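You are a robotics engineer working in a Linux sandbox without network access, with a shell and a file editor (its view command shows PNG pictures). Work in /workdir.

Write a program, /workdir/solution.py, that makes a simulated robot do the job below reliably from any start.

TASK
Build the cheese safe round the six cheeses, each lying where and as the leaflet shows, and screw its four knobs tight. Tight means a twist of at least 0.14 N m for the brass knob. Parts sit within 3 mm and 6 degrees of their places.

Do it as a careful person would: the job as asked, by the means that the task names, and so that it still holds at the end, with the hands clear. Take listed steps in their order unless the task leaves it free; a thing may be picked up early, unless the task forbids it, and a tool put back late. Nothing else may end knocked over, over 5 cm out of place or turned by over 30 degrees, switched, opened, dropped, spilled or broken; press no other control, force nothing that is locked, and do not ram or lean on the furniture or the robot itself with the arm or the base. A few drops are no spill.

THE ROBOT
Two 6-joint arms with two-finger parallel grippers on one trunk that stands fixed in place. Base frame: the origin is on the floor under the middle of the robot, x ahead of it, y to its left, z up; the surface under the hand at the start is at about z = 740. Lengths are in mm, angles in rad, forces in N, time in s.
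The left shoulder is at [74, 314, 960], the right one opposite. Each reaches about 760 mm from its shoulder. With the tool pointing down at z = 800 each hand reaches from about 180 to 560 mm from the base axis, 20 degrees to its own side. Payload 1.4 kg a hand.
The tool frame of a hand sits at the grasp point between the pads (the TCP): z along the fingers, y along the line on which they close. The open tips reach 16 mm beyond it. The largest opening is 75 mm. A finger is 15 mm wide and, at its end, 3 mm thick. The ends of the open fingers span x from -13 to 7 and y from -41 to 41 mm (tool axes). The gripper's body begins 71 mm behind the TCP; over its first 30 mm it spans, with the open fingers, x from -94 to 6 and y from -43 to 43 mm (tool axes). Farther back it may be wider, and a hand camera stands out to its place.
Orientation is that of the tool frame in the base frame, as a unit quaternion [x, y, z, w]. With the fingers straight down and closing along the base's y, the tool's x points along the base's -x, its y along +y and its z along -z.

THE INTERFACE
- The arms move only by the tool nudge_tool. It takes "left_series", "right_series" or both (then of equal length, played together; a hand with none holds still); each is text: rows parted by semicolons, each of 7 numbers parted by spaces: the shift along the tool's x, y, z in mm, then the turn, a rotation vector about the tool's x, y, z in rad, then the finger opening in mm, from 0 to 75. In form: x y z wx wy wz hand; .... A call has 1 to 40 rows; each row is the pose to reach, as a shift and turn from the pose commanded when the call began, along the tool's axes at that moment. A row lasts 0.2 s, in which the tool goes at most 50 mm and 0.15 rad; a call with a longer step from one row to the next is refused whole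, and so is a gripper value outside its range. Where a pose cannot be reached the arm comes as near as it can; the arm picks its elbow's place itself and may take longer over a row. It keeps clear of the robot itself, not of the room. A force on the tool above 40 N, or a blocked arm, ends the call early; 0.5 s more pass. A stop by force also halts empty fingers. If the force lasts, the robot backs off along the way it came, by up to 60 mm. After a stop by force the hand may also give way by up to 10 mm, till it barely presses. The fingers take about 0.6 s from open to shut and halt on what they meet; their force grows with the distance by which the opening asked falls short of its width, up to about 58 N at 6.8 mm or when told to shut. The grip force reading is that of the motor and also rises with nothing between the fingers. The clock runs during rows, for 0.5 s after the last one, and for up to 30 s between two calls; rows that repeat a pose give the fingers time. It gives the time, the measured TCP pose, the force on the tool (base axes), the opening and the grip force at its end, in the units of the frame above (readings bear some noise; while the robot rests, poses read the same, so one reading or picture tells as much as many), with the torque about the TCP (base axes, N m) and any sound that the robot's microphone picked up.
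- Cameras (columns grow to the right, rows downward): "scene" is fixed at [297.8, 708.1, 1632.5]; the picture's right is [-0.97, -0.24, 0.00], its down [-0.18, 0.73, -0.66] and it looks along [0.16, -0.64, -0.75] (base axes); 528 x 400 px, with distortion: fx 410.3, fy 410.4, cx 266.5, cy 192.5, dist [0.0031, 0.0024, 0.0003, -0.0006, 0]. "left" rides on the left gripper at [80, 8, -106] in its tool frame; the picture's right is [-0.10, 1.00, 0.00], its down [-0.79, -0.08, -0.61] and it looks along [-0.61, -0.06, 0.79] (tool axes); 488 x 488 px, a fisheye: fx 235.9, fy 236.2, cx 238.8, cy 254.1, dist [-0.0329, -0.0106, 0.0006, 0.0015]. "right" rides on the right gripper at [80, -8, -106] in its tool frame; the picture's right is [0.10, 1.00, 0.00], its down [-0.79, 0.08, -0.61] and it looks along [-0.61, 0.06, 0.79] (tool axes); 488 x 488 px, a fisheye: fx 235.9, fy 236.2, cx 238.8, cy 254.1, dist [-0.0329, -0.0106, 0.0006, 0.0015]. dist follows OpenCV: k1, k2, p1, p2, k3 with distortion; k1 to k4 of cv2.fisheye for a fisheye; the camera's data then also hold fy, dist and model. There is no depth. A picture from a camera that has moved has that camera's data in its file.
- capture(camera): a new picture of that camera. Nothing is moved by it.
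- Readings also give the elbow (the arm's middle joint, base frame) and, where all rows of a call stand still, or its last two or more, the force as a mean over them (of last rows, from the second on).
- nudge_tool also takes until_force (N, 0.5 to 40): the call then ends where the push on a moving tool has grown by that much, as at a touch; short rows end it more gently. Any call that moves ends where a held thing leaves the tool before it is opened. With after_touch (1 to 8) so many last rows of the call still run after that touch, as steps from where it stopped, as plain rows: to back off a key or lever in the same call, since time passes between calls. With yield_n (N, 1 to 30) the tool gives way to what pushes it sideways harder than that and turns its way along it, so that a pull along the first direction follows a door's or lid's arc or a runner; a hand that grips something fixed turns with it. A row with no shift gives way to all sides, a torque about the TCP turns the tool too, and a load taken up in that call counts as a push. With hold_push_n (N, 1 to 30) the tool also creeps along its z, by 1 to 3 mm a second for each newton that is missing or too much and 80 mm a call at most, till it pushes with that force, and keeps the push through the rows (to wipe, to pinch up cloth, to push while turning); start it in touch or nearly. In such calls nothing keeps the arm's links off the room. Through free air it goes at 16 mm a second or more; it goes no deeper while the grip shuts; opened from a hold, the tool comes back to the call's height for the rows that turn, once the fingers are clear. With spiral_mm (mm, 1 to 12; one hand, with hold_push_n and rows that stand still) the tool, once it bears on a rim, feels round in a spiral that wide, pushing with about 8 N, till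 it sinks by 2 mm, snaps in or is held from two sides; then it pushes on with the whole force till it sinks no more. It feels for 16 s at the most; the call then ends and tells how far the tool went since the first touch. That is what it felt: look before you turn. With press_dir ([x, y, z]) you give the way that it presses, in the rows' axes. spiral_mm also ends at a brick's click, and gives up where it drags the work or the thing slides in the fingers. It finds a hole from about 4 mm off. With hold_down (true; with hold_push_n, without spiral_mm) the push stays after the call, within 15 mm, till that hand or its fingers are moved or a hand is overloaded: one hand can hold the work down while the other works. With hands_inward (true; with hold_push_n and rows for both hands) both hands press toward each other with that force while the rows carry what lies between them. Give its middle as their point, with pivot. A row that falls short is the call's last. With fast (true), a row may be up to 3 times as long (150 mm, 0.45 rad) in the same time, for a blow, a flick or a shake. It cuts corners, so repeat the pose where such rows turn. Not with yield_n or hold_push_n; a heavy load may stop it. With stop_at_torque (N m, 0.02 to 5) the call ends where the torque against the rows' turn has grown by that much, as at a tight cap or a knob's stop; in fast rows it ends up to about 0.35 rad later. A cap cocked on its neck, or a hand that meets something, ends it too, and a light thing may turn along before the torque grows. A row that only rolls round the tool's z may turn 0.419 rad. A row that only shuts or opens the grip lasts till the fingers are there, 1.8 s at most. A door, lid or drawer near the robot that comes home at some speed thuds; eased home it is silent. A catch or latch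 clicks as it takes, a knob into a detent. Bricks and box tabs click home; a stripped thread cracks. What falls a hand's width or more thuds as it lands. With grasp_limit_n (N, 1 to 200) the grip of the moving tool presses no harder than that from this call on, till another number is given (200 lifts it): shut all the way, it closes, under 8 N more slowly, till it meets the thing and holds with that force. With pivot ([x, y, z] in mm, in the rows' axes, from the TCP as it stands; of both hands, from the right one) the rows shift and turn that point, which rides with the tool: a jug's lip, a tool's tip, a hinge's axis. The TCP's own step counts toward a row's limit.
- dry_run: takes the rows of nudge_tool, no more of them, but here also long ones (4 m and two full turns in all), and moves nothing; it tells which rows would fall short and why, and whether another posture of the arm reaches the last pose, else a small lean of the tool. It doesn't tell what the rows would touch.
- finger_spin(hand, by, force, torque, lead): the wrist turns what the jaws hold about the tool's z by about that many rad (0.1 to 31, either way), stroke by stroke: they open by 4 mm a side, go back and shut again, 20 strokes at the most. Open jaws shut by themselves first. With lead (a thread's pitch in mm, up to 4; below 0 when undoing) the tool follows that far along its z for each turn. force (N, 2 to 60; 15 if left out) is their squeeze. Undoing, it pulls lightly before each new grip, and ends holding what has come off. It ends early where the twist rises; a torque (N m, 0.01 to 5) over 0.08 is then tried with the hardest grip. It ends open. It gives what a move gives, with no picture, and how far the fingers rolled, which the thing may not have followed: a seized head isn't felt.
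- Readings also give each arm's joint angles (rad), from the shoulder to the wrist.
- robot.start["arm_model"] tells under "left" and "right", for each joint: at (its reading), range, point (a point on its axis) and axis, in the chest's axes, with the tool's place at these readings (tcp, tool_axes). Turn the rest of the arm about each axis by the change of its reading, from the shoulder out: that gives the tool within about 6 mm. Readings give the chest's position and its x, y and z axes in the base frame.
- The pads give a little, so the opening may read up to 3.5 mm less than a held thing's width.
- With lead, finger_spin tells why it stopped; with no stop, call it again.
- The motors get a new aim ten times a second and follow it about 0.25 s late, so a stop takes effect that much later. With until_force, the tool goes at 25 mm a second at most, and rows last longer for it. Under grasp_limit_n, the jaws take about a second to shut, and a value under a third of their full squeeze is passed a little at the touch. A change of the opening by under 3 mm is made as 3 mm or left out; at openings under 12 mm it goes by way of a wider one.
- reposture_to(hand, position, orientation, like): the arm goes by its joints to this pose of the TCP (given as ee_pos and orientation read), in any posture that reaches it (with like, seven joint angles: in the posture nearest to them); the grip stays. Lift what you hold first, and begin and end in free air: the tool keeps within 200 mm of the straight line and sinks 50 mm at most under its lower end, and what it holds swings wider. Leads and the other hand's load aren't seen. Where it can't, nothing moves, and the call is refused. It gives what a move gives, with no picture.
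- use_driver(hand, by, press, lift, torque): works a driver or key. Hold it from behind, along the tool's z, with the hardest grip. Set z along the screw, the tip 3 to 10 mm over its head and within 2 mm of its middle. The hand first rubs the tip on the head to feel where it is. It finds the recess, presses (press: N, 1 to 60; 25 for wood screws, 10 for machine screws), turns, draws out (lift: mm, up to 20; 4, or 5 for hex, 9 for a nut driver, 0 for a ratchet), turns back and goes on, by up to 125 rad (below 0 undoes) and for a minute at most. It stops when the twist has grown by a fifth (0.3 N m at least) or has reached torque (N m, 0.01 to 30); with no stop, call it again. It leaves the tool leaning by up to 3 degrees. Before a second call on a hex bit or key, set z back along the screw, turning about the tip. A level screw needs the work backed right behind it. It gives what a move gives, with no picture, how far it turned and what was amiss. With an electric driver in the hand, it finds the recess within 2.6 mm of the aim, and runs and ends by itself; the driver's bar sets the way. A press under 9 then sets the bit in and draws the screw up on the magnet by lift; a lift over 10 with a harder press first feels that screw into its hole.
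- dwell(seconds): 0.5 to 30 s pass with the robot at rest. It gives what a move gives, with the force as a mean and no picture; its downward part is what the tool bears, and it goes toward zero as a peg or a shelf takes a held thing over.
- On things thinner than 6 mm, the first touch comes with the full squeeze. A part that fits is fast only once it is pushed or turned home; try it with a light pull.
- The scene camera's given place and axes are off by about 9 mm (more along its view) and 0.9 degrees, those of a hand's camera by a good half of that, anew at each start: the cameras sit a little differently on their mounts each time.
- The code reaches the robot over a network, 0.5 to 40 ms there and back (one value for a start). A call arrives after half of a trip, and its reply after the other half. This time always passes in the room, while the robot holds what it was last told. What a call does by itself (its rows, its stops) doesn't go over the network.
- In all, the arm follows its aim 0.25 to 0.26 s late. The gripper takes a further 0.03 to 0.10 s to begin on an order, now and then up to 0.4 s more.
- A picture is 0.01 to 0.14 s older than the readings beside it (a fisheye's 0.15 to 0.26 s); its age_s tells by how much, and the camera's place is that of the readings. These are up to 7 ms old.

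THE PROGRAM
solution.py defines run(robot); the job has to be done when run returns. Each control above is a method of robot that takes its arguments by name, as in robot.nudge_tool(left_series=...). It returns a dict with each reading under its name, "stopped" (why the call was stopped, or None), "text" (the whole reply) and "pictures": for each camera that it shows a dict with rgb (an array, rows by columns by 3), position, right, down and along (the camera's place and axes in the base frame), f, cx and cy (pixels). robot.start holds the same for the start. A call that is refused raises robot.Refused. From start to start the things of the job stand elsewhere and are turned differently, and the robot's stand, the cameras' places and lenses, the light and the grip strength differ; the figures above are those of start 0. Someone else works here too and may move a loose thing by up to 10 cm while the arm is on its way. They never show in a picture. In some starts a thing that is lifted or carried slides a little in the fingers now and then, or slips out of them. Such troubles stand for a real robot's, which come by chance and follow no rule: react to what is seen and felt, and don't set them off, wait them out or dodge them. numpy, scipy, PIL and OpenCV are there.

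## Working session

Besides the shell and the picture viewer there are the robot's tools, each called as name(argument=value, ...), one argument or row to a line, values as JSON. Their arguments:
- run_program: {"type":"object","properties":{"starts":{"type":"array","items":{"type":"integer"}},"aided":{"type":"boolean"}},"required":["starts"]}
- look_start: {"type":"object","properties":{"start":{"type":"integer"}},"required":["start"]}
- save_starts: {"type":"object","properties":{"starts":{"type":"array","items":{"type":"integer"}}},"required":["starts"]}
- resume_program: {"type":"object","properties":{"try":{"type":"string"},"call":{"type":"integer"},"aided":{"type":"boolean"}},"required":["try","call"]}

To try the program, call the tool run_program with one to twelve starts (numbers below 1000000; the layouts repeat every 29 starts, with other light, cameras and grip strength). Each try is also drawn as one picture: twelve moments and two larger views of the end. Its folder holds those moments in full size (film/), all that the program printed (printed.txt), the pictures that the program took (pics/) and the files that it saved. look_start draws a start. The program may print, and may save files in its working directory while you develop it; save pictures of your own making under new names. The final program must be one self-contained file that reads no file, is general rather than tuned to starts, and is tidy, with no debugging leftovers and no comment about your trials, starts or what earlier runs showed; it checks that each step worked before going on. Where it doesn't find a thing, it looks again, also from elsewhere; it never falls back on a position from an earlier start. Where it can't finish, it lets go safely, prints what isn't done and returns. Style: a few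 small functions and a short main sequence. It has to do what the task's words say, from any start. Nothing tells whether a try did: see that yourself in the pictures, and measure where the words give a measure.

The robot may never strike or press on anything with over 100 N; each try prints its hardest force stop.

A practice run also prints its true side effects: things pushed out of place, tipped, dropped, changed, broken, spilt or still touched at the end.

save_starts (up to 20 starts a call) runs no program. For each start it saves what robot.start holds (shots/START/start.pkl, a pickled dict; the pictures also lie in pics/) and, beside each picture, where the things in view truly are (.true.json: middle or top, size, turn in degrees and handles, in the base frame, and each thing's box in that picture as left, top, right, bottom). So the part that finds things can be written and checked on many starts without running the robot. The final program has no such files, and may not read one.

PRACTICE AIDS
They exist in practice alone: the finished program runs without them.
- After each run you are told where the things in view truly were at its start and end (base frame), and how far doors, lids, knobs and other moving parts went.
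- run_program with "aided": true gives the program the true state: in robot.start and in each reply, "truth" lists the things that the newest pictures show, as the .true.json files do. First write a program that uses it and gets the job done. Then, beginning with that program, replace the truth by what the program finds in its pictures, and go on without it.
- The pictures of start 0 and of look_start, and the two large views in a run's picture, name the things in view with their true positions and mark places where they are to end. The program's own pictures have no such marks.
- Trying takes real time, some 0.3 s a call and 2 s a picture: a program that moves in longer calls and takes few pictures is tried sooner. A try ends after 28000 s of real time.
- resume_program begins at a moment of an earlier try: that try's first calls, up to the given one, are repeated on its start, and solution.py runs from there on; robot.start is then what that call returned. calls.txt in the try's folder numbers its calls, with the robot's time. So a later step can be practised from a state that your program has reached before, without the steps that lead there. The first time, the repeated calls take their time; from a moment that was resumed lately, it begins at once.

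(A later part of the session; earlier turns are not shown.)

```bash
cd /workdir && cat src/d_find.py
```

```text
# ---------------------------------------------------------------- finding things

CELL = 3.0
GRID = np.stack(np.meshgrid(np.arange(90, 880, CELL), np.arange(-760, 690, CELL), indexing="ij"), -1)
TURNS = {"knob": 12, "white": 12, "yellow": 12, "square": 4, "pyramid": 4, "heart": 1, "post": 1}  # else two look alike
NEAR_TURNS = {"post": 4, "post rack": 2, "panel rack": 2}  # so many turns look nearly alike
FALLS = {  # how a thing can lie other than upright: tipped by so many degrees, after a turn by so many
    "knob": [(90, 0), (180, 0)], "white": [(90, 0)], "yellow": [(90, 0)], "square": [(90, 0)],
    "pyramid": [(113, 0), (180, 0)], "heart": [(90, 45), (90, 270)], "log": [(a, 0) for a in range(60, 181, 24)],
    "post": [(30, 0), (60, 0), (90, 0)], **dict.fromkeys(PANELS, [(25, 90), (55, 90), (90, 90)])}
Guess = namedtuple("Guess", "pose sigma bonus")
Offer = namedtuple("Offer", "worth match kind guess pose")


def cells(P):
    """The cells of the grid under some points."""
    index = np.int32((P[..., :2] - GRID[0, 0]) / CELL + 0.5).clip(0, np.array(GRID.shape[:2]) - 1)
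    return index[..., 0], index[..., 1]


def covered(things, T=None):
    """The cells under some things, or under one in another pose."""
    mask = np.zeros(GRID.shape[:2], np.uint8)
    for thing in things:
        corners = np.column_stack(cells(apply(thing.pose() if T is None else T, thing.shape.box))[::-1])
        cv2.fillConvexPoly(mask, cv2.convexHull(np.int32(corners)), 1)
    return mask > 0


def distances(mask):
    """How far each cell of the grid lies inside a mask."""
    return cv2.distanceTransform(np.uint8(mask), cv2.DIST_L2, 3) * CELL


def resting(shape, R=np.eye(3)):
    """The pose in which a turned shape touches the plane z = 0, with its middle over the origin."""
    return pose(-np.append((R @ shape.middle)[:2], (shape.cloud @ R[2]).min()), R)


def toppled(shape, T, ground):
    """A pose set down on uneven ground as it is, and, if that lowers it, tilted as far as it would fall."""
    turns = np.vstack([(0, 0), *(disc(a * DEG, n=16) for a in range(3, 41, 3))])
    poses = np.array([pose(apply(T, shape.middle), rot((a, b, 0)) @ T[:3, :3]) for a, b in turns]) @ pose(-shape.middle)
    P = placed(shape.cloud, poses)
    lift = (ground[cells(P)] - P[..., 2]).max(1)
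    return [shifted(poses[k], lift[k] * EZ) for k in sorted({0, (lift + 4 * np.hypot(*turns.T)).argmin()})]


def hidden_by(picture, bodies):
    """The pixels that these bodies or the other arm cover."""
    C, mask = picture.arm.camera.pose(), np.zeros(picture.raw.shape[:2], np.uint8)
    clouds = [apply(inv(C) @ b.pose(), s.rings.reshape(-1, 3)) for b in bodies for s in b.shape.solids if len(s.rings) > 1]
    for arm in picture.arm.belief.arms:
        if arm is not picture.arm:
            centres, radius = link_balls(*arm.links()[:2])
            clouds += [c + radius * np.vstack([np.eye(3), -np.eye(3)]) for c in apply(inv(C), centres)]
    for X in clouds:
        if np.linalg.norm(X.mean(0)) > 50 and X[:, 2].min() > -40:
            X = X[::len(X) // 40 + 1]
            cv2.fillConvexPoly(mask, cv2.convexHull(np.int32(picture.project((X[:, None] + X).reshape(-1, 3)))), 1)
    return cv2.dilate(mask, np.ones((3, 3))) > 0


def like_paint(tones, paint):
    return 1 / (1 + (np.sum(((tones - TONES[paint, :3]) / TONES[paint, 3:] / (1.8, 1.3, 1.3)) ** 2, -1) / 6) ** 2)


def like_table(tones, clear):
    """How much each pixel looks like the table, in the light or in shadow."""
    blues = tones[clear & (np.abs(tones[..., 1] + 0.3) < 0.12) & (tones[..., 0] > 4)]
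    light, blue, green = np.median(np.vstack([blues, TONES[PAINT["table"], :3]]), 0)
    dark = 10 / np.exp(tones[..., 0])
    misfit = ((np.maximum(tones[..., 1] - blue * (1 - dark + 10 / np.exp(light)), 0) / (0.08 + 0.3 * dark)) ** 2
              + ((tones[..., 2] - green) / (0.04 + 0.2 * dark)) ** 2 + (np.maximum(tones[..., 0] - light, 0) / 0.25) ** 4)
    return 1 / (1 + (misfit / 4) ** 2)


def top_view(thing, rest):
    """Marks (x, y, height, paint) on a resting thing and its riders as seen from above, and on the table round it."""
    cloud = apply(rest, thing.shape.points)
    low, high = cloud.min(0)[:2] - 14, cloud.max(0)[:2] + 14
    step = np.clip((high - low).max() / 60, 1, 3)
    xy = np.stack(np.meshgrid(*(np.arange(a, b, step) for a, b in zip(low, high)), indexing="ij"), -1)
    height, paint = np.zeros(xy.shape[:2]), np.zeros(xy.shape[:2], np.uint8)
    rays = unit(np.dstack([xy, np.full(xy.shape[:2], -1e5)])).reshape(-1, 3)
    for part in thing.with_riders():
        T = inv(part.pose()) @ thing.pose() @ inv(rest)
        for solid in part.shape.solids:
            z = 1e5 + (solid.hit(apply(T, 1e5 * EZ), rays @ T[:3, :3].T)[0] * rays[:, 2]).reshape(height.shape)
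            paint[z > height], height = solid.paint, np.maximum(height, z)
    depth, away = (cv2.distanceTransform(np.uint8(m), cv2.DIST_L2, 3) * step for m in (paint > 0, paint == 0))
    marks, some = np.dstack([xy, np.round(height / 8) * 8, paint]), np.random.default_rng(0).permutation
    rim = (depth > 2) & ((depth < 10) | (paint == PAINT["mat"]) | (height > 100))
    rim &= (paint != PAINT["hole"]) & (paint != PAINT["vague"]) & ((paint != PAINT["brass"]) | (height.max() < 100))
    inside = np.vstack([some(marks[(paint == p) & rim])[:60] for p in np.unique(paint[rim])])
    around = some(marks[(away > 3) & (away < 9)])[:50]
    around[:, 2] = np.round(min(cloud[:, 2].max(), 56) / 12) * 8
    return ([(x, y, z, int(p)) for x, y, z, p in group] for group in (inside, around))


class Overhead:
    """Maps from above: how much each spot, at a given height, looks like a given paint in some pictures.

    Pixels that the known things account for are left out.
    """

    def __init__(self, pictures):
        bodies = pictures[0].arm.belief.bodies()
        slabs = [b for b in bodies if b.kind in SLABS and not isinstance(b.parent, Linkage)]
        tops = [np.where(distances(covered([b])) > 5, b.pose()[2, 3] + b.shape.solids[0].rings[-1, 0, 2], 0) for b in slabs]
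        self.ground, self.views, self.maps = np.max([np.full(GRID.shape[:2], TABLE), *tops], 0), [], {}
        for picture in pictures:
            C, tones = picture.recall().arm.camera.pose(), picture.tones(picture.rgb)
            clear = picture.shows(np.moveaxis(np.indices(tones.shape[:2]), 0, 2))
            clear &= ~hidden_by(picture, [b for b in bodies if b not in slabs])
            for slab in slabs:
                clear &= ~hidden_by(picture, [slab]) | np.all([like_paint(tones, p) < 0.3 for p in set(slab.shape.paint)], 0)
            self.views.append((picture, C, np.float32(np.dstack([tones, like_table(tones, clear), clear]))))

    def likeness(self, paint, height):
        if (paint, height) not in self.maps:
            total, weights = 0.005 * (paint == PAINT["table"]), 0.01
            for picture, C, layers in self.views:
                X = np.float32(apply(inv(C), np.dstack([GRID, self.ground + height])))
                far, seen = np.linalg.norm(X, axis=2), cv2.remap(layers, np.float32(picture.project(X)), None, 1)
                weight, table = seen[..., 4] * (350 / far) ** 3 * (C[2, 3] - TABLE) / far, seen[..., 3]
                like = 1.4 * table if paint == PAINT["table"] else (1 - table ** 2) * like_paint(seen[..., :3], paint)
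                total, weights = total + weight * like, weights + weight
            self.maps[paint, height] = np.float32(np.minimum(total / weights, 1))
        return self.maps[paint, height]

    def table_top(self, things):
        """Where the table's top is, with all that lies on it."""
        seen = cv2.morphologyEx(np.uint8(self.likeness(PAINT["table"], 0) > 0.5), cv2.MORPH_OPEN, np.ones((3, 3)))
        _, labels, stats, _ = cv2.connectedComponentsWithStats(seen)
        top = (labels == 1 + stats[1:, -1].argmax()) | covered(things)
        ends = top[:, np.abs(GRID[0, :, 1]) > 470].sum(1)  # between the ends, the robot's stand is as blue as the table
        top[:np.flatnonzero(ends[:100] < ends[100:150].mean() / 2).max(initial=0) + 1] = top[:, [0, -1]] = False
        return cv2.morphologyEx(np.pad(np.uint8(top), 20), cv2.MORPH_CLOSE, np.ones((35, 35)))[20:-20, 20:-20] > 0

    def candidates(self, thing, allowed, count, fall=(0, 0)):
        """The poses at which the maps look most like the thing, upright or fallen, and how much they do."""
        rest = resting(thing.shape, rot(fall[0] * DEG * EY) @ rot(fall[1] * DEG * EZ))
        inside, around = top_view(thing, rest)
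        folds = 1 if fall[0] % 180 else TURNS.get(thing.kind, 2)
        yaws = np.arange(0, 360 / folds if folds < 12 else 1, 4 if np.ptp(thing.shape.box, axis=0).max() > 120 else 12) * DEG

        def match(marks, yaw):
            total = np.zeros(np.add(GRID.shape[:2], 120), np.float32)
            for x, y, height, paint in marks:
                i, j = 60 - np.round(rot(yaw * EZ)[:2, :2] @ (x, y) / CELL).astype(int)
                total[i:i + len(GRID), j:j + GRID.shape[1]] += self.likeness(paint, height)
            return total[60:-60, 60:-60] / len(marks)
        scores = np.empty((len(yaws), *allowed.shape), np.float32)
        for k, yaw in enumerate(yaws):
            scores[k] = (match(inside, yaw) * match(around, yaw)) ** 2 * allowed
        for _ in range(count):
            k, i, j = np.unravel_index(scores.argmax(), scores.shape)
            if scores[k, i, j] > 0.02:
                yield flat(*GRID[i, j], self.ground[i, j], yaws[k]) @ rest, scores[k, i, j]
            turn = np.abs(np.angle(np.exp(1j * folds * (yaws - yaws[k])))) / folds
            scores[turn < 0.5, max(i - 5, 0):i + 6, max(j - 5, 0):j + 7] = 0

    def standing(self, thing, count, sigma=lying(3, 5)):
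        """Guesses at where a thing stands upright on the table."""
        others = [t for t in thing.belief.things if t.known and t.parent is None]
        free = ~covered(others) & (self.table_top(others) | (thing.kind in SLABS))
        return [Guess(T, sigma, 0.3 * likeness) for T, likeness in self.candidates(thing, free, count + 3)]

    def anywhere(self, thing, count, allowed):
        """Guesses at where and how a thing has come to lie."""
        found = [option for fall in [(0, 0)] + FALLS.get(thing.kind, [])
                 for option in self.candidates(thing, allowed, count + (3 if thing.kind == "knob" else 2), fall)]
        found += [(flat(*(T[:2, 3] + aside), 0, yaw_of(T)), 0) for T in thing.trail[-1:] for aside in [0, *disc(10, n=6)]]
        guesses = []
        for T, likeness in found:
            bonus = 0.1 * likeness - 0.03 * (T[2, 2] < 0.9)
            poses = toppled(thing.shape, T, self.ground)
            if likeness or not poses[1:]:
                guesses.append(Guess(T if likeness else poses[0], lying(4, 6), bonus))
            if poses[1:]:
                guesses += [Guess(leaning, spread(4, 4, 4, 8, 8, 6), bonus - 0.04) for leaning in poses]
        return guesses


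def try_pose(thing, guess, pictures):
    """Fits a thing from a guessed pose in the pictures that show it best, and tells how well it matched."""
    T, group, worth = guess.pose, thing.with_riders(), []
    thing.put(None, T, guess.sigma, flat(*apply(T, thing.shape.middle)[:2], T[2, 3], yaw_of(T)))
    for picture in pictures:
        far = np.linalg.norm(picture.recall().arm.camera.pose()[:3, 3] - T[:3, 3])
        worth.append(edges_in_view(picture, group) / far ** 2)
    best = [pictures[i] for i in np.argsort(worth)[::-1][:3] if worth[i] > 0]
    effort = (12, 12) if guess.sigma[0] > 10 else (7, 5)
    return overall([score for picture in best for score in fit(picture.recall(), group, *effort).values()])


def offers_for(thing, guesses, pictures):
    """How well each guess turns out, the best first; the belief stays as it was."""
    belief, offers = thing.belief, []
    for guess in guesses:
        saved = belief.mean.copy(), belief.cov.copy()
        match = try_pose(thing, guess, pictures)
        offers.append(Offer(match + guess.bonus, match, thing.kind, guess, thing.pose()))
        (belief.mean, belief.cov), thing.known = saved, False
    return sorted(offers, key=lambda offer: -offer.worth)


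def find(things, pictures, least, guesser=Overhead.standing, **options):
    """Looks for things in some pictures; the best matches claim their places first."""
    for thing in things:
        thing.known = False
    overhead, offers = Overhead(pictures), []
    for kind in dict.fromkeys(t.kind for t in things):
        thing, *more = [t for t in things if t.kind == kind]
        first, n = offers_for(thing, guesser(overhead, thing, 1 + len(more), **options), pictures), NEAR_TURNS.get(kind, 0)
        turned = [o.guess._replace(pose=o.pose @ flat(0, 0, 0, 2 * np.pi * k / n)) for o in first[:4] for k in range(n)]
        second = offers_for(thing, turned, pictures)
        offers += first + second + offers_for(thing, [o.guess._replace(pose=o.pose) for o in second[:4]], pictures)
    for offer in sorted(offers, key=lambda offer: -offer.worth):
        thing = next((t for t in things if t.kind == offer.kind and not t.known), None)
        rivals = [t.middle() for t in things[0].belief.things if t.known and (t in things or t.kind == offer.kind)]
        if thing and offer.match > least and all(np.linalg.norm(p - apply(offer.pose, thing.shape.middle)) > 19 for p in rivals):
            try_pose(thing, offer.guess, pictures)
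    note("  offers", [(o.kind, round(o.match, 2), o.pose[:3, 3].round(), round(np.arccos(o.pose[2, 2] * .99999) / DEG), round(yaw_of(o.pose) / DEG)) for o in sorted(offers, key=lambda o: -o[0])[:5] if len(things) < 4])
```

```bash
cd /workdir && cat src/e_motion.py src/f_plan.py
```

```text
# ---------------------------------------------------------------- moving the arms

class Trouble(Exception):
    """A step did not go as planned."""


class Hopeless(Exception):
    """The job can't be finished."""


def eased(n):
    t = np.arange(1, n + 1) / n
    return t - np.sin(2 * np.pi * t) / (4 * np.pi)


def play(moves, rest=1, **options):
    """Sends a row for each commanded pose of one or both arms; tells whether the torque asked for ended them."""
    moves = {arm: np.array([*aims] + [aims[-1]] * rest) for arm, aims in moves.items()}
    first = next(iter(moves))
    for k in range(0, len(moves[first]), 40):
        for arm, aims in moves.items():
            rows = np.round([(*D[:3, 3], *rotvec(D[:3, :3]), arm.opening) for D in inv(arm.aim) @ aims[k:k + 40]], 5)
            options[arm.hand + "_series"] = "; ".join(" ".join("%.5f" % v for v in row) for row in rows)
        reply = first.robot.nudge_tool(**options)
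        for arm in first.belief.arms:
            arm.read(reply)
        stopped = reply["stopped"] or ("out of reach" in reply["text"] and "a pose was out of reach")
        for arm, aims in moves.items():
            arm.aim = aims[k:k + 40][-1]
            if stopped:
                arm.aim_anew()
        if stopped and "torque" in stopped:
            return True
        if stopped:
            first.blocked += [] if "left the tool" in stopped else [moves[first][-1]]
            raise Trouble(stopped)
    return False


class Arm(Linkage):
    """One arm. Poses given to it are true poses in the room; `aim` is the command, in the terms of its readings."""

    def __init__(self, robot, belief, hand):
        self.robot, self.hand, self.side, self.opening, self.held = robot, hand, SIDE[hand], 75.0, None
        self.aim, self.reply, self.blocked = self.as_read(robot.start), robot.start, []
        mount = inv(self.aim) @ self.camera_of(robot.start["pictures"][hand])
        super().__init__(belief, self.side, ik(self.side, self.aim), mount)

    @staticmethod
    def camera_of(data):
        return pose(data["position"], np.column_stack([data["right"], data["down"], data["along"]]))

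    def as_read(self, reply):
        return pose(reply[self.hand + "_ee_pos"], fk(self.side, np.delete(reply[self.hand + "_joint angles"], 2))[:3, :3])

    def read(self, reply):
        self.reply = reply
        self.set_reading(ik(self.side, self.as_read(reply)), reply[self.hand + "_width"])

    def aim_anew(self):
        """Makes the present pose the command, which a stop has left a little unsure."""
        self.aim = fk(self.side, self.q)
        try:
            self.read(self.robot.reposture_to(
                hand=self.hand, position=self.aim[:3, 3].tolist(), like=self.reply[self.hand + "_joint angles"],
                orientation=Rotation.from_matrix(self.aim[:3, :3]).as_quat().tolist()))
            note("  aim anew", self.hand, brief(inv(self.aim) @ fk(self.side, self.q)), self.reply["text"].split("\n")[-1])
        except self.robot.Refused as refusal:
            print("The %s arm keeps its command: %s" % (self.hand, refusal))

    def reach(self, T):
        """How far one or many poses lie inside the arm's limits and clear of the robot's chest."""
        wrist = np.maximum(T[..., :3, :] @ (-44, 0, -166.3, 1) - (130, np.inf, 900), 0)
        x, T = self.belief.mean, inv(self.foot.pose()) @ T
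        true = ik(self.side, T)
        q = true - x[self.offset] - capped(true - ik(self.side, shifted(T, -x[self.trim])))
        return np.min([leeway(true) + 0.02, leeway(q), 2 * (1.2 - q[..., 0]), np.linalg.norm(wrist, axis=-1) / 100 - 1.05], 0)

    def joints_for(self, T):
        q = true = ik(self.side, inv(self.foot.pose()) @ T)
        for _ in range(6):
            q = true - self.error(np.maximum(q, (-9, -9, FORE_BEND + 0.05, -9, -9, -9)))[0]
        return q

    def aim_for(self, T, push=(0, 0, 0)):
        """The command that holds the tool at a pose while it pushes with some force."""
        q = self.joints_for(T)
        return fk(self.side, q + push @ motions(*self.links_at(q))[:3] / 1000 / STIFFNESS)

    def commanded(self):
        """The true pose that the command stands for."""
        return self.links_at(ik(self.side, self.aim))[2]

    def lag(self):
        """How far the tool trails its command."""
        return (self.commanded() - self.pose())[:3, 3]

    def follow(self, path, speed=1.0, **options):
        """Goes smoothly along a path of closely spaced joint angles."""
        poses = [fk(self.side, q) for q in path]
        steps = np.column_stack([[*map(gap, poses, poses[1:])], np.abs(np.diff(path, axis=0))]) / ((45,) + (0.14,) * 7)
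        rows = np.cumsum([0, *steps.max(1)])
        times = eased(int(1.5 * rows[-1] / speed) + 2) * rows[-1]
        path = np.transpose([np.interp(times, rows, v) for v in path.T])
        return play({self: [fk(self.side, q) for q in path]}, fast=speed > 1, **options)

    def glide(self, aim, step=12.0, **options):
        """Changes the command along a straight line, by about `step` mm a row."""
        d, a = gap(self.aim, aim)
        return play({self: [between(self.aim, aim, t) for t in eased(int(max(d / step, a / 0.08)) + 2)]}, **options)

    def line(self, T, step=12.0, **options):
        return self.glide(self.aim_for(T), step, **options)

    def nudge(self, shift, turn=(0, 0, 0), step=12.0, **options):
        """Changes the command by a shift and a turn in the room's axes."""
        T = self.commanded()
        return self.line(pose(T[:3, 3] + shift, rot(turn) @ T[:3, :3]), step, **options)

    def miss(self, T):
        """The shift and the turn that would bring the tool to a pose."""
        here = self.pose()
        return T[:3, 3] - here[:3, 3], rotvec(T[:3, :3] @ here[:3, :3].T)

    def settle(self, T, tolerance=0.8, tries=3):
        for _ in range(tries):
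            shift, turn = self.miss(T)
            if np.hypot(np.linalg.norm(shift), 70 * np.linalg.norm(turn)) < tolerance:
                break
            if np.linalg.norm(self.lag()) > 12:
                raise Trouble("something is in the way of the %s hand" % self.hand)
            self.nudge(0.7 * shift, 0.7 * turn)

    def open(self, width):
        self.opening = float(np.clip(width, 0, 75))
        play({self: [self.aim]}, rest=0)

    def grip(self, force):
        self.opening = 0.0
        play({self: [self.aim]}, rest=1, grasp_limit_n=force)

    def look(self):
        data = self.robot.capture(camera=self.hand)["pictures"][self.hand]
        self.set_reading(ik(self.side, self.camera_of(data) @ inv(self.mount)), self.width)
        return Picture(data, self)


# ---------------------------------------------------------------- grasps

Grasps = namedtuple("Grasps", "pick held width cost")  # tool poses in the thing's frame, as taken and once lifted


def pinch(point, yaw, tilt, lean=0.0):
    """The tool pose that puts the pads' ends round a point."""
    return pose(point, tool_frame(yaw * DEG, tilt * DEG, lean * DEG)) @ pose(-10 * EZ)


def side_grasps(height, sides, tilts=range(-20, 61, 10), skews=(0,)):
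    """Grasps across upright sides, each given as (yaw, width, x, y). A skewed grasp turns the thing as it shuts."""
    for (yaw, width, x, y), half_turn, tilt, skew in itertools.product(sides, (0, 180), (*tilts, 45, 55), skews):
        point = (x, y, max(height, 4.2 + 6 * np.cos(tilt * DEG) + 6.5 * abs(np.sin(tilt * DEG)), 20 * (tilt == 55)))
        yield (pinch(point, yaw + half_turn + skew, tilt), pinch(point, yaw + half_turn, tilt),
               width * (1 + abs(skew) / 75), ((tilt - 15) / 30) ** 2 + abs(skew) / 4 + 10 * (tilt == 55))


def round_grasps(height, width):
    return side_grasps(height, [(yaw, width, 0, 0) for yaw in range(0, 180, 15)])


def log_grasps():
    for yaw, tilt, lean, y in itertools.product((90, 270), range(-20, 51, 10), range(-24, 25, 12), (0, -11, 11)):
        tool = pose((0, y, 13.2), rot(lean * DEG * EY)) @ pinch((0, 0, 1.8 + abs(lean) / 5), yaw, tilt)
        yield tool, tool, 32, ((tilt - 15) / 30) ** 2 + (lean / 10) ** 2 + abs(y) / 20


def panel_grasps():
    """Pinches on the top bar. They lean no more than a panel can in the rack without jamming."""
    for yaw, tilt, lean, x in itertools.product((0, 180), range(-20, 61, 10), (0, -2.5, 2.5), (0, -25, 25)):
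        point = (x, 0, PANEL_HEIGHT - 12)
        yield (pose(point, rot(lean * DEG * EX)) @ pinch((0, 0, 0), yaw, tilt), pinch(point, yaw, tilt), 8,
               ((tilt - 15) / 30) ** 2 + abs(lean) / 4 + abs(x) / 12)


def base_grasps(depth=8):
    """Pinches on the base's walls, with the corner of one fingertip wedged in a socket."""
    for (x, y), yaw, tilt in itertools.product(CORNERS, range(0, 360, 90), range(15, 51, 5)):
        out = np.sign((x, y)) * 14.25 * ((1, 0) if yaw % 180 else (0, 1))
        corner = flat(x + out[0], y + out[1], BASE_TOP - depth, yaw * DEG) @ pose(depth * (np.tan(min(tilt, 45) * DEG) - 1) * EX)
        tool = corner @ pose(R=tool_frame(0, tilt * DEG)) @ pose((-6, 0, -16))
        yield tool, tool, 11.5, ((tilt - 35) / 12) ** 2


def rack_grasps():
    """Pinches on the wall of the panel rack, with one finger in an outer slot; a short panel leaves its ends free."""
    for x, side, yaw, tilt, lean in itertools.product((-78, -40, 0, 40, 78), (-1, 1), (0, 180), (10, 25, 42, 52), range(-30, 31, 6)):
        tips = pose((x, side * (70.5 - abs(lean) / 12), RACK_TOP - 5), rot(lean * DEG * EX))
        tool = tips @ pinch((0, 0, 0), yaw, tilt) @ pose(-6 * EZ)
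        yield tool, tool, 14, (lean / 12) ** 2 + (x / 50) ** 2 + 3 * (tilt > 45)


GRASPS = {kind: Grasps(*map(np.array, zip(*grasps))) for kind, grasps in {
    "white": round_grasps(13, 46), "yellow": round_grasps(11, 46), "knob": round_grasps(11, 22),
    "roof": round_grasps(21, 23), "log": log_grasps(), "short": panel_grasps(), "long": panel_grasps(),
    "square": side_grasps(10, [(0, 46, 0, 0), (90, 46, 0, 0)], skews=(0, -20, 20)),
    "pyramid": side_grasps(9, [(0, 46, 0, 0), (90, 46, 0, 0)], skews=(0, -20, 20)),
    "heart": side_grasps(10, [(90, 50, 0, 8)], skews=(0, -20, 20)),
    "shelf": side_grasps(SHELF_TOP - 8, [(0, 49, 0, 0)]),
    "post": side_grasps(POST_HEIGHT - 28, [(0, 26, 0, 0), (90, 26, 0, 0)]),
    "base": base_grasps(), "panel rack": rack_grasps()}.items()}


# ---------------------------------------------------------------- room to move

MARGINS = (1, 2, 4, 7, 12, 20)
FINGER_GAP = 5.0


class Terrain:
    """Height maps, a cell to the mm, of all that stands in the room; each is widened by one of the margins."""

    def __init__(self, fixed, things):
        top = fixed.copy()
        solids = [apply(t.pose(), s.rings.reshape(-1, 3)) for t in things for s in t.shape.solids if len(s.rings) > 1]
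        for P in sorted(solids, key=lambda P: P[:, 2].max()):
            cv2.fillConvexPoly(top, cv2.convexHull(np.int32(P[:, 1::-1] - GRID[0, 0, ::-1] + 0.5)), P[:, 2].max())
        self.maps = [cv2.dilate(top, cv2.getStructuringElement(cv2.MORPH_ELLIPSE, (2 * m + 1,) * 2)) for m in MARGINS]

    def clearance(self, P, drop=0.0):
        """The widest margin that each cloud of points keeps, if they all sank by `drop`."""
        i, j = (np.clip(P[..., k] - GRID[0, 0, k] + 0.5, 0, self.maps[0].shape[k] - 1).astype(int) for k in (0, 1))
        return np.take((0, *MARGINS), sum((top[i, j] < P[..., 2] - drop).all(-1) for top in self.maps))


def hand_cloud(opening):
    """Points on the hand for one or many openings."""
    clouds = [SHAPES[kind].cloud for kind in ("finger+", "finger-", "palm")]
    side = np.repeat([0.5, -0.5, 0], [len(c) for c in clouds])
    return np.vstack(clouds) + np.multiply.outer(opening, side)[..., None] * EY


HAND_SAG = np.clip(0.06 * np.linalg.norm(hand_cloud(0) - 16 * EZ, axis=1), 0.5, 8)


def above(tools, by):
    """Poses drawn back from grasps: upward, and a little along the fingers."""
    return shifted(tools, by * unit(EZ - 0.8 * tools[..., :3, 2]))


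def retreat(arm, T, by):
    """The pose drawn back from a grasp by this much, or as far as the arm reaches."""
    tools = np.array([above(T, part * by) for part in np.linspace(0.1, 1, 10)])
    return tools[max(np.minimum.accumulate(arm.reach(tools) > 0.03).sum() - 1, 0)]


def awkwardness(arm, tools, opening, rise, terrain=None):
    """A cost for each tool pose that grows near the arm's limits and near obstacles; infinite where it won't do."""
    margin = np.min([arm.reach(T) for T in (tools, shifted(tools, rise * EZ), above(tools, 35))], 0)
    cost = np.where(margin > 0.05, 0.15 / np.maximum(margin, 0.05), np.inf)
    for T in arm.blocked:
        cost += 4 * (np.linalg.norm((tools - T)[..., :3, :] * (200, 200, 200, 1), axis=(-1, -2)) < 130)
    if terrain:
        fits = np.isfinite(cost)
        cloud = hand_cloud(np.broadcast_to(opening, cost.shape)[fits])
        room = np.min([terrain.clearance(placed(cloud, T), HAND_SAG) for T in (tools[fits], above(tools[fits], 20))], 0)
        cost[fits] += np.where(room > 0, 8 / np.maximum(room, 1), np.inf)
    return cost


def arm_balls(arm, q):
    """Centres of balls of 50 mm radius that cover an arm and its hand."""
    points, axes, T = arm.links_at(q)
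    hand = [(-44, 0, -125), (-44, 0, -75), (-10, 0, -30), (25, 0, -125), (85, 0, -120)]
    return np.vstack([link_balls(points, axes)[0], apply(T, hand)])


def path_room(arm, path, terrain):
    """The least clearance along a path, as a share of what is wanted there; less is wanted near its ends."""
    tools, cloud = np.array([arm.links_at(q)[2] for q in path]), hand_cloud(max(arm.width, arm.opening))
    if arm.held:
        cloud = np.vstack([cloud, apply(arm.held.local(), arm.held.shape.cloud)])
    P = placed(cloud, tools)
    wanted = 0.12 * np.minimum(*(np.linalg.norm(P - end, axis=2).max(1) for end in P[[0, -1]]))
    share = terrain.clearance(P, np.minimum(wanted, 15)[:, None]) / np.clip(wanted, 0.1, 12)
    for other in arm.belief.arms:
        if other is not arm:
            mine = np.concatenate([P[:, ::8], [arm_balls(arm, q) for q in path]], 1)
            apart = np.linalg.norm(mine[:, :, None] - arm_balls(other, other.q), axis=3).min(2) - 50
            apart[:, P[:, ::8].shape[1]:] -= 50
            share = np.minimum(share, apart.min(1) / np.clip(wanted, 0.1, 25))
    return share[wanted > 1.5].min(initial=1)


def route(arm, goal, terrain):
    """A smooth path in joint space to a pose; it rises over what is in the way."""
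    ends, rng = np.array([ik(arm.side, arm.aim), arm.joints_for(goal)]), np.random.default_rng(0)
    t, best = np.linspace(0, 1, 41)[:, None], (0, None)
    blend = np.array([1, 5, 10, 10, 5, 1]) * t ** np.arange(6) * (1 - t) ** np.arange(5, -1, -1)
    for n in range(80):
        vias = []
        for q in ends:
            T, rise = fk(arm.side, q), min(25 * n, 260) * rng.uniform(0.2, 1)
            inward = unit(((60, 300 * arm.side, 0) - T[:3, 3]) * (1, 1, 0)) * rng.uniform(-0.1, 0.7)
            via = ik(arm.side, shifted(T, rise * (EZ + inward)))
            vias += [np.clip(via, Q_LOW + (0, 0, 0.35, 0, 0, 0), Q_HIGH - 0.03)] * 2
        path = blend @ [ends[0], *vias, ends[1]]
        best = max(best, (path_room(arm, path, terrain), path), key=lambda option: option[0])
        if best[0] > 0.95 - n / 100:
            return best[1]
    raise Trouble("no free path for the %s arm" % arm.hand)
```

```bash
cd /workdir && cat src/g_job.py
```

```text
# ---------------------------------------------------------------- the work place

VIEWS = (((420, 60, 1070), -9, 30, 0), ((400, 170, 1020), -50, 25, 10), ((340, 60, 990), 14, 8, -8),
         ((330, 330, 1010), 6, 10, 0), ((440, 380, 1010), -6, 32, 0), ((390, 430, 1000), -75, 15, 20))
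SPOTS = [(x, y, TABLE) for x in (270, 480, 680) for y in (-100, 150, -350, 400)]
CHEESES = ("pyramid", "white", "yellow", "heart", "log", "square")
SMALL = CHEESES + ("knob",)
PANELS = ("short", "long")


class Job:
    """The arms, the things, and the room round them."""

    def __init__(self, robot):
        self.belief = Belief()
        self.arms = self.left, self.right = [Arm(robot, self.belief, hand) for hand in SIDE]
        kinds = ("base", "roof", "shelf", "post rack", "panel rack", *CHEESES) + ("knob", "post") * 4 + PANELS * 2
        self.things = self.belief.things = [Frame(self.belief, kind) for kind in kinds]
        self.base, self.roof, self.shelf, post_rack, self.rack = self.things[:5]
        for post, x in zip(self.all("post"), (-75, -25, 25, 75)):
            post.put(post_rack, flat(x, 0, POST_RACK_TOP), spread(0.5, 0.5, 0.5, 0.7, 0.7, 2))
        for panel, y in zip(self.all("short") + self.all("long"), (-57, -19, 19, 57)):
            panel.put(self.rack, flat(0, y, 6), spread(3, 0.5, 0.5, 1, 0.2, 0.3))
        self.table = self.fixed = self.site = self.rack_home = None

    def all(self, *kinds):
        return [t for t in self.things if t.kind in kinds]

    def on_table(self):
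        return [t for t in self.things if t.known and t.parent is None]

    def missing(self):
        return [t for t in self.things if not t.known]

    def map_room(self, table):
        """Notes where the table is, and keeps the hands off the leaflet, the wall and the robot's own body."""
        x, y = np.moveaxis(GRID, 2, 0)
        tall = (~table & (x > np.percentile(x[table], 35))) | (np.hypot(x - 65, np.abs(y) - 300) < 85)
        top = np.where(tall, 1100, np.where((x < 150) & (np.abs(y) < 450), 915, TABLE))
        self.table = self.belief.table = table
        self.fixed = np.int16(np.kron(top, np.ones((int(CELL),) * 2)))

    def terrain(self, *without):
        standing = [t for t in self.belief.bodies() if t in self.things and t.parent not in self.arms]
        return Terrain(self.fixed, [t for t in standing if t not in without])

    def go(self, arm, T):
        arm.follow(route(arm, T, self.terrain()))

    def park(self, arm):
        if gap(arm.pose(), parking(arm))[0] > 30:
            self.go(arm, parking(arm))

    def make_way(self, arm):
        self.park(self.right if arm is self.left else self.left)

    def catch_up(self):
        """Sets the arms' models back to the present after work on older pictures."""
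        for arm in self.arms:
            arm.read(arm.reply)


def parking(arm):
    return pose((300, 500 * arm.side, 1010), tool_frame(0.5 * arm.side, 0.2))


# ---------------------------------------------------------------- looking

def sweep(arm, T):
    """Goes to a pose high over the table."""
    arm.follow(np.linspace(ik(arm.side, arm.aim), arm.joints_for(T), 20))


def overview(arm):
    for (x, y, z), yaw, tilt, lean in VIEWS:
        sweep(arm, pose((x, y * arm.side - 40, z), tool_frame(yaw * arm.side * DEG, tilt * DEG, lean * arm.side * DEG)))
        yield arm.look()
    sweep(arm, parking(arm))


def survey(job):
    """Photographs the table with both hands, calibrates them on the base, and finds the things."""
    sweep(job.left, parking(job.left))
    right, left = list(overview(job.right)), list(overview(job.left))
    for own in (right, left):
        best_fit(own[0].recall(), own[0].arm.parts, 12, 0.8)
        find([job.base], own[:1], sigma=lying(30, 8))
        note(np.array([best_fit(picture.recall(), picture.arm.parts + [job.base], 8) for picture in own]))
    note(np.array([best_fit(picture.recall(), [job.base], 8) for picture in right]))
    for kinds, least in ((("roof", "shelf"), 0.5), (("post rack",), 0.5), (("panel rack",), 0.5), (SMALL, 0.62), (SMALL, 0.55)):
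        missing = [t for t in job.missing() if t.kind in kinds]
        if missing:
            find(missing, right + left, least)
    job.map_room(Overhead(right + left).table_top(job.on_table()))
    job.catch_up()
    note("MISSING", [t.kind for t in job.missing()])


def view(job, spot, count, far=217):
    """Moves the handier arm to look at a spot from several sides, and gives that arm at each."""
    tools = np.array([pose(spot, tool_frame(yaw * DEG, tilt * DEG)) @ pose((-24, 0, -far))
                      for yaw in range(0, 360, 20) for tilt in range(-15, 46, 15)])
    terrain, eyes = job.terrain(), tools[:, :3] @ (80, 0, -106, 1)
    slant = np.linalg.norm(unit(eyes - spot)[:, :2], axis=1)
    arm, cost = min(((arm, awkwardness(arm, tools, 75, 0, terrain) + 2 * np.abs(slant - 0.5) + 3 * bool(arm.held)) for arm in job.arms), key=lambda option: option[1].min())
    job.make_way(arm)
    for _ in range(count):
        if np.isfinite(cost.min()):
            job.go(arm, tools[cost.argmin()])
            cost += 2 * np.exp(-np.sum((eyes - eyes[cost.argmin()]) ** 2, 1) / 150 ** 2)
            yield arm


def search(job):
    """Looks for the missing things: where they were last, and then all over the table."""
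    last = [(*t.pose()[:2, 3], TABLE) for t in job.missing() if t.pose()[2, 3] > 0]
    for spot in last + SPOTS + last:
        if job.missing():
            note("SEARCH", [t.kind for t in job.missing()], np.array(spot))
            pictures = []
            for arm in view(job, spot, 2):
                pictures.append(arm.look())
                fit(pictures[-1], arm.parts + job.on_table())
            if pictures:
                find(job.missing(), pictures, 0.5, table=job.table)
                job.catch_up()
    if job.missing():
        raise Hopeless("the %s is nowhere to be seen" % job.missing()[0].kind)


def match_up(picture, thing, *others):
    """Fits things to a picture, allowing that the first has shifted; tells how well that one and its riders matched."""
    arm, belief, group = picture.arm, thing.belief, thing.with_riders()
    loose = thing.parent if "rack" in str(getattr(thing.parent, "kind", "")) else thing
    sigma, jolts = lying(6, 4), np.random.default_rng(0).normal(size=(7, 6)) * np.c_[[0, 1, 1, 1, 2, 2, 2]]
    if thing is arm.held:
        sigma, jolts = spread(4, 0.3, 4, 0.5, 5, 0.5), np.outer([0, 1.5, -1.5, 3, -3, 5, -5], [0, 0, 0, 0, 1, 0])
    mean, cov, results = belief.mean, belief.cov, []
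    for jolt in (None, *jolts):
        if not results or max(result[0] for result in results) < (0.68 if len(results) < 4 and not group[1:] else 0.52):
            belief.mean, belief.cov, start = mean, cov, 0 * mean
            if results:
                loose.loosen(sigma * np.maximum(1, np.abs(jolt)))
                belief.loosen(arm.slack, 2 * arm.SLACK * (thing is not arm.held))
                start[loose.index] = jolt * sigma
            scores = fit(picture, [thing, *others], 9 if results else 7, jolt=start)
            match = overall([scores[t] for t in group if t in scores])
            results.append((match - 0.08 * bool(results), belief.mean, belief.cov, len(results), scores))
    match, belief.mean, belief.cov, width, scores = max(results, key=lambda result: result[0])
    if match < 0.3:
        belief.mean, belief.cov = mean, cov
    note("  see", arm.hand, "%.2f:" % match, *["%s %.2f/%d" % (t.kind, *v) for t, v in scores.items()], "WIDE%d %.2f" % (width, results[0][0]) if width else "")
    return match


def observe(arm, thing, *others):
    picture = arm.look()
    match = match_up(picture, thing, *others, *arm.parts)
    snap(picture, [thing, *others, *arm.parts])
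    return match


# ---------------------------------------------------------------- choosing how to move a thing

Move = namedtuple("Move", "cost arm grasp goal")
TURNS = {"knob": 12, "white": 12, "yellow": 12, "square": 4, "pyramid": 4, "heart": 1, "post": 1}
LIFT = {"post": 24, "short": 21, "long": 21}
DROP = {"post": 30, "short": 120, "long": 120, "shelf": 50, "roof": 32, "knob": 22}
FORCE = {"post": 40, "short": 25, "long": 25, "shelf": 30, "roof": 45, "knob": 42}
GENTLE = 3.5
PADS = pose(10 * EZ, rot(-35 * DEG * EY))  # what a held thing turns about; z is the camera's line of sight
DETOUR = 9.0  # what it costs to set a thing down on the way and take it anew


def alike(kind, T):
    """All poses in which a thing looks the same as in this one."""
    n = TURNS.get(kind, 2)
    return np.array([T @ flat(0, 0, 0, 2 * np.pi * k / n) for k in range(n)])


def taking(arm, kind, T, terrain=None):
    grasps = GRASPS[kind]
    return grasps.cost + awkwardness(arm, T[..., None, :, :] @ grasps.pick, grasps.width + 2 * FINGER_GAP, LIFT.get(kind, 10), terrain)


def leaving(arm, kind, goals, g=slice(None), terrain=None, rise=None):
    return awkwardness(arm, goals @ GRASPS[kind].held[g], GRASPS[kind].width[g] + 6, rise or DROP.get(kind, 35), terrain)


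def plan_move(job, thing, goals, penalty=0.0, rise=None):
    """The easiest arm, grasp and goal by which to move a thing in one go."""
    terrain, best = job.terrain(thing), Move(np.inf, None, None, None)
    for arm in job.arms:
        take = taking(arm, thing.kind, thing.pose(), terrain)
        usable = np.flatnonzero(np.isfinite(take))
        before = take[usable] + np.reshape(penalty, (-1, 1)) + np.zeros((len(goals), 1))
        bound = before + leaving(arm, thing.kind, goals[:, None], usable, rise=rise)
        for chunk in np.array_split(np.argsort(bound, None), bound.size // 100 + 1):
            k, u = np.unravel_index(chunk, bound.shape) if bound.size else ([], [])
            if not len(k) or bound[k[0], u[0]] + 0.4 > best.cost or np.isinf(bound[k[0], u[0]]):
                break
            cost = before[k, u] + leaving(arm, thing.kind, goals[k], usable[u], terrain, rise)
            if cost.min() < best.cost:
                best = Move(cost.min(), arm, usable[u[cost.argmin()]], goals[k[cost.argmin()]])
    return best


def distances(mask):
    """How far each cell of the grid lies inside a mask."""
    return cv2.distanceTransform(np.uint8(mask), cv2.DIST_L2, 3) * CELL


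def least_distance(distance, thing, poses):
    """The least value of a map under a thing, for each pose."""
    cloud = np.vstack([thing.shape.cloud * (k, k, 0) for k in (1, 0.5)])
    return distance[cells(placed(cloud[np.unique(cloud // 12, axis=0, return_index=True)[1]], poses))].min(-1)


def stopovers(job, thing, goals, keep_free=False):
    """Free places on the table for a thing, and what it would cost to go on from each to one of its goals."""
    kind, spots = thing.kind, GRID[::7, ::7]
    room = np.minimum(distances(job.table) - 5, distances(~(covered([t for t in job.on_table() if t is not thing]) | keep_free)))
    yaws = [0] if TURNS.get(kind) == 12 else np.arange(0, 2 * np.pi / TURNS.get(kind, 2) - 0.1, np.pi / 6)
    stops = np.array([flat(x, y, TABLE + TENON * (kind == "post"), yaw)
                      for x, y in spots[(room[cells(spots)] > 25) & (spots[..., 0] < 640)] for yaw in yaws])
    stops = stops[least_distance(room, thing, stops) > (15 if kind in SMALL else 25)]
    stops = stops[np.argsort(np.linalg.norm((2 * stops - thing.pose() - goals[0])[:, :2, 3], axis=1))[:480 * len(yaws)]]
    stops = np.random.default_rng(0).permutation(stops)[:160 * len(yaws)]
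    if not len(stops):
        raise Trouble("there is no room on the table for the " + kind)
    terrain = job.terrain(thing)
    onward = np.min([(taking(arm, kind, stops) + np.min([leaving(arm, kind, goal, terrain=terrain) for goal in goals], 0)).min(1)
                     for arm in job.arms], 0)
    cost = np.minimum(onward, 50) + 60 / np.clip(least_distance(room, thing, stops), 20, 60)
    cost += np.linalg.norm(stops[:, :2, 3] - goals[0, :2, 3], axis=1) / 300
    stops = np.array([alike(kind, T) for T in stops])
    return stops.reshape(-1, 4, 4), np.repeat(cost, stops.shape[1])


# ---------------------------------------------------------------- taking and leaving

def hover(job, arm, thing, g):
    """Brings the open fingers over a thing, and takes a close look at it."""
    grasps, root = GRASPS[thing.kind], thing if thing.parent in (None, job.base) else thing.parent
    arm.opening = grasps.width[g] + 2 * FINGER_GAP
    back = max(35, thing.shape.high[2] - grasps.pick[g, 2, 3] + 32)
    for _ in range(3):
        before = thing.pose()
        job.go(arm, retreat(arm, before @ grasps.pick[g], back))
        root.loosen(lying(2, 2))
        if thing.kind in PANELS:
            thing.loosen(spread(1.5, 0.3, 0, 2, 0, 0))
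        if observe(arm, thing, *[t for t in root.with_riders() if t is not thing]) < 0.36:
            root.known, root.parent = False, None
            raise Trouble("the %s is not where it was" % thing.kind)
        note("  moved", brief(inv(before) @ thing.pose()))
        if gap(before, thing.pose())[0] < 9:
            break


def pick(job, move, thing):
    """Takes a thing up, and looks how it lies in the hand."""
    if move.arm is None:
        raise Trouble("the %s is out of reach" % thing.kind)
    arm, g, grasps = move.arm, move.grasp, GRASPS[thing.kind]
    note("PICK", thing.kind, move.cost, arm.hand, g, "tilt", np.arccos(-grasps.pick[g][2, 2]) / DEG, "w", grasps.width[g], brief(thing.pose())[:2], "->", brief(move.goal))
    job.make_way(arm)
    hover(job, arm, thing, g)
    before, racked = thing.pose(), thing.parent is job.rack
    arm.line(before @ grasps.pick[g])
    arm.settle(before @ grasps.pick[g])
    off = inv(arm.pose()) @ before @ grasps.pick[g]
    note("  at grasp", brief(off), "lag", arm.lag())
    arm.grip(FORCE.get(thing.kind, GENTLE))
    note("  grip", arm.width, arm.reply[arm.hand + "_grip_force"], arm.lag())
    if not 0.6 * grasps.width[g] - 2 < arm.width < grasps.width[g] + 6:
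        raise Trouble("the fingers missed the " + thing.kind)
    slip = twist(np.array([off[0, 3], 0, off[2, 3], 0, rotvec(off[:3, :3])[1], 0]))
    sigma = spread(1.2, 0.5, 0.25, 1, 1.5, 1) if thing.kind in SMALL else spread(1.5, 0.5, 1.5, 1, 2, 1)
    arm.held, low = thing.put(arm, slip @ inv(grasps.held[g]), sigma, PADS), arm.pose()
    arm.line(shifted(low, LIFT.get(thing.kind, 8) * EZ), 6)
    arm.line(retreat(arm, shifted(low, LIFT.get(thing.kind, 8) * EZ), 25))
    if racked and observe(arm, *job.rack.with_riders()) < 0.45:
        arm.line(low, 6)
        arm.held, arm.blocked = None, arm.blocked + [low]
        thing.put(job.rack, inv(job.rack.pose()) @ before, spread(3, 0.5, 0.5, 1, 0.2, 0.3))
        raise Trouble("the rack came up with the panel")
    observe(arm, thing)
    note("  in hand", job.belief.mean[thing.index] / spread(1, 1, 1, 1, 1, 1), "lag", arm.lag(), arm.width, arm.reply[arm.hand + "_grip_force"])
    return arm


def holding(arm, goal, height=0.0):
    """The tool pose that holds the thing in the hand at some height over its goal."""
    return shifted(goal, height * EZ) @ inv(arm.held.local())


def check_hold(arm, support=None):
    """Looks at the held thing, which may have slid in the fingers, and at what it is to be set on."""
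    arm.held.loosen(spread(0.4, 0.1, 0.1 if arm.held.kind in SMALL else 0.4, 0.1, 0.4, 0.1))
    picture, group = arm.look(), support.with_riders() if support else []
    match = match_up(picture, arm.held, *arm.parts)
    if group and sum(len(index) for index, _ in visible_edges(picture, group).values()) > 30:
        support.known = match_up(picture, *group) > 0.25
    snap(picture, [arm.held, *group, *arm.parts])
    if group and not support.known:
        raise Trouble("the %s is not where it was" % support.kind)
    return match


def release(arm, parent, local, sigma):
    """Lets go of a thing that has come to rest about at this pose, draws the hand back and looks at it."""
    thing, arm.held = arm.held, None
    thing.put(parent, local, sigma)
    arm.open(arm.width + 7)
    arm.line(retreat(arm, arm.pose(), max(35, thing.shape.high[2] - (arm.pose() - thing.pose())[2, 3] + 28)))
    if observe(arm, thing, *[t for t in (parent.with_riders() if parent else []) if t is not thing]) < 0.3:
        thing.put(None, thing.pose(), sigma).known = False
        raise Trouble("the %s is not where it was set" % thing.kind)
    note("  left at", brief(inv(local) @ thing.local()))


def lay(job, arm, parent, local):
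    """Sets the held thing down on the table (no parent) or on the base."""
    thing = arm.held

    def goal():
        return parent.pose() @ local if parent else local
    job.go(arm, holding(arm, goal(), DROP.get(thing.kind, 35) + 12 if parent else 30))
    check_hold(arm, parent)
    arm.line(holding(arm, goal(), 5), 8)
    if parent:
        arm.settle(holding(arm, goal(), 4))
        check_hold(arm, parent)
    arm.settle(holding(arm, goal(), 2.5), 0.5, 4)
    note("  over", brief(inv(goal()) @ thing.pose()))
    arm.nudge(-3.8 * EZ, step=2)
    T = inv(goal()) @ thing.pose()
    note("  down", brief(T), "lag", arm.lag())
    release(arm, parent, local @ flat(*T[:2, 3], 0, yaw_of(T)), lying(1.2, 2))


def set_aside(job, thing, goals, keep_free=False):
    """Moves a thing to a free spot on the table from which it can go on to one of its goals."""
    move = plan_move(job, thing, *stopovers(job, thing, goals, keep_free), rise=30)
    lay(job, pick(job, move, thing), None, move.goal)


def put_down(job, arm):
    """Frees a hand by setting what it holds on the table."""
    stops, cost = stopovers(job, arm.held, arm.held.pose()[None])
    near = np.argsort(cost + awkwardness(arm, stops @ inv(arm.held.local()), 0, 30))[:400]
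    cost = cost[near] + awkwardness(arm, stops[near] @ inv(arm.held.local()), arm.width + 7, 30, job.terrain())
    if np.isinf(cost.min()):
        raise Trouble("there is no place to set down the " + arm.held.kind)
    lay(job, arm, None, stops[near[cost.argmin()]])


def draw_back(job, arm):
    """Takes a hand up into free air, and notes whether it still holds its thing."""
    if arm.held:
        arm.grip(FORCE.get(arm.held.kind, GENTLE))
    if arm.held and arm.width < 4:
        arm.held.put(None, arm.held.pose(), lying(1, 1)).known, arm.held = False, None
    if not arm.held and arm.opening == 0:
        arm.open(arm.width + 8)
    terrain, cloud = job.terrain(), hand_cloud(arm.width)
    if arm.held:
        cloud = np.vstack([cloud, apply(arm.held.local(), arm.held.shape.cloud)])
    tools = np.array([shifted(arm.pose(), h * EZ) if arm.held else above(arm.pose(), h) for h in range(0, 141, 10)])
    clear = (terrain.clearance(placed(cloud, tools), 8) > 2) | (arm.reach(tools) < 0.03)
    if clear.argmax():
        arm.line(tools[clear.argmax()], 6)


def persist(job, step, *args):
    """Carries out a step; after a trouble, frees the hands, finds what is lost and tries anew."""
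    for attempt in range(6):
        try:
            for arm in job.arms if attempt else ():
                draw_back(job, arm)
            search(job)
            for arm in job.arms:
                if arm.held:
                    put_down(job, arm)
            return step(job, *args)
        except (Trouble, job.left.robot.Refused) as trouble:
            print("Trouble:", trouble)
            note("TROUBLE", trouble)
    raise Hopeless("a step failed time and again")
```

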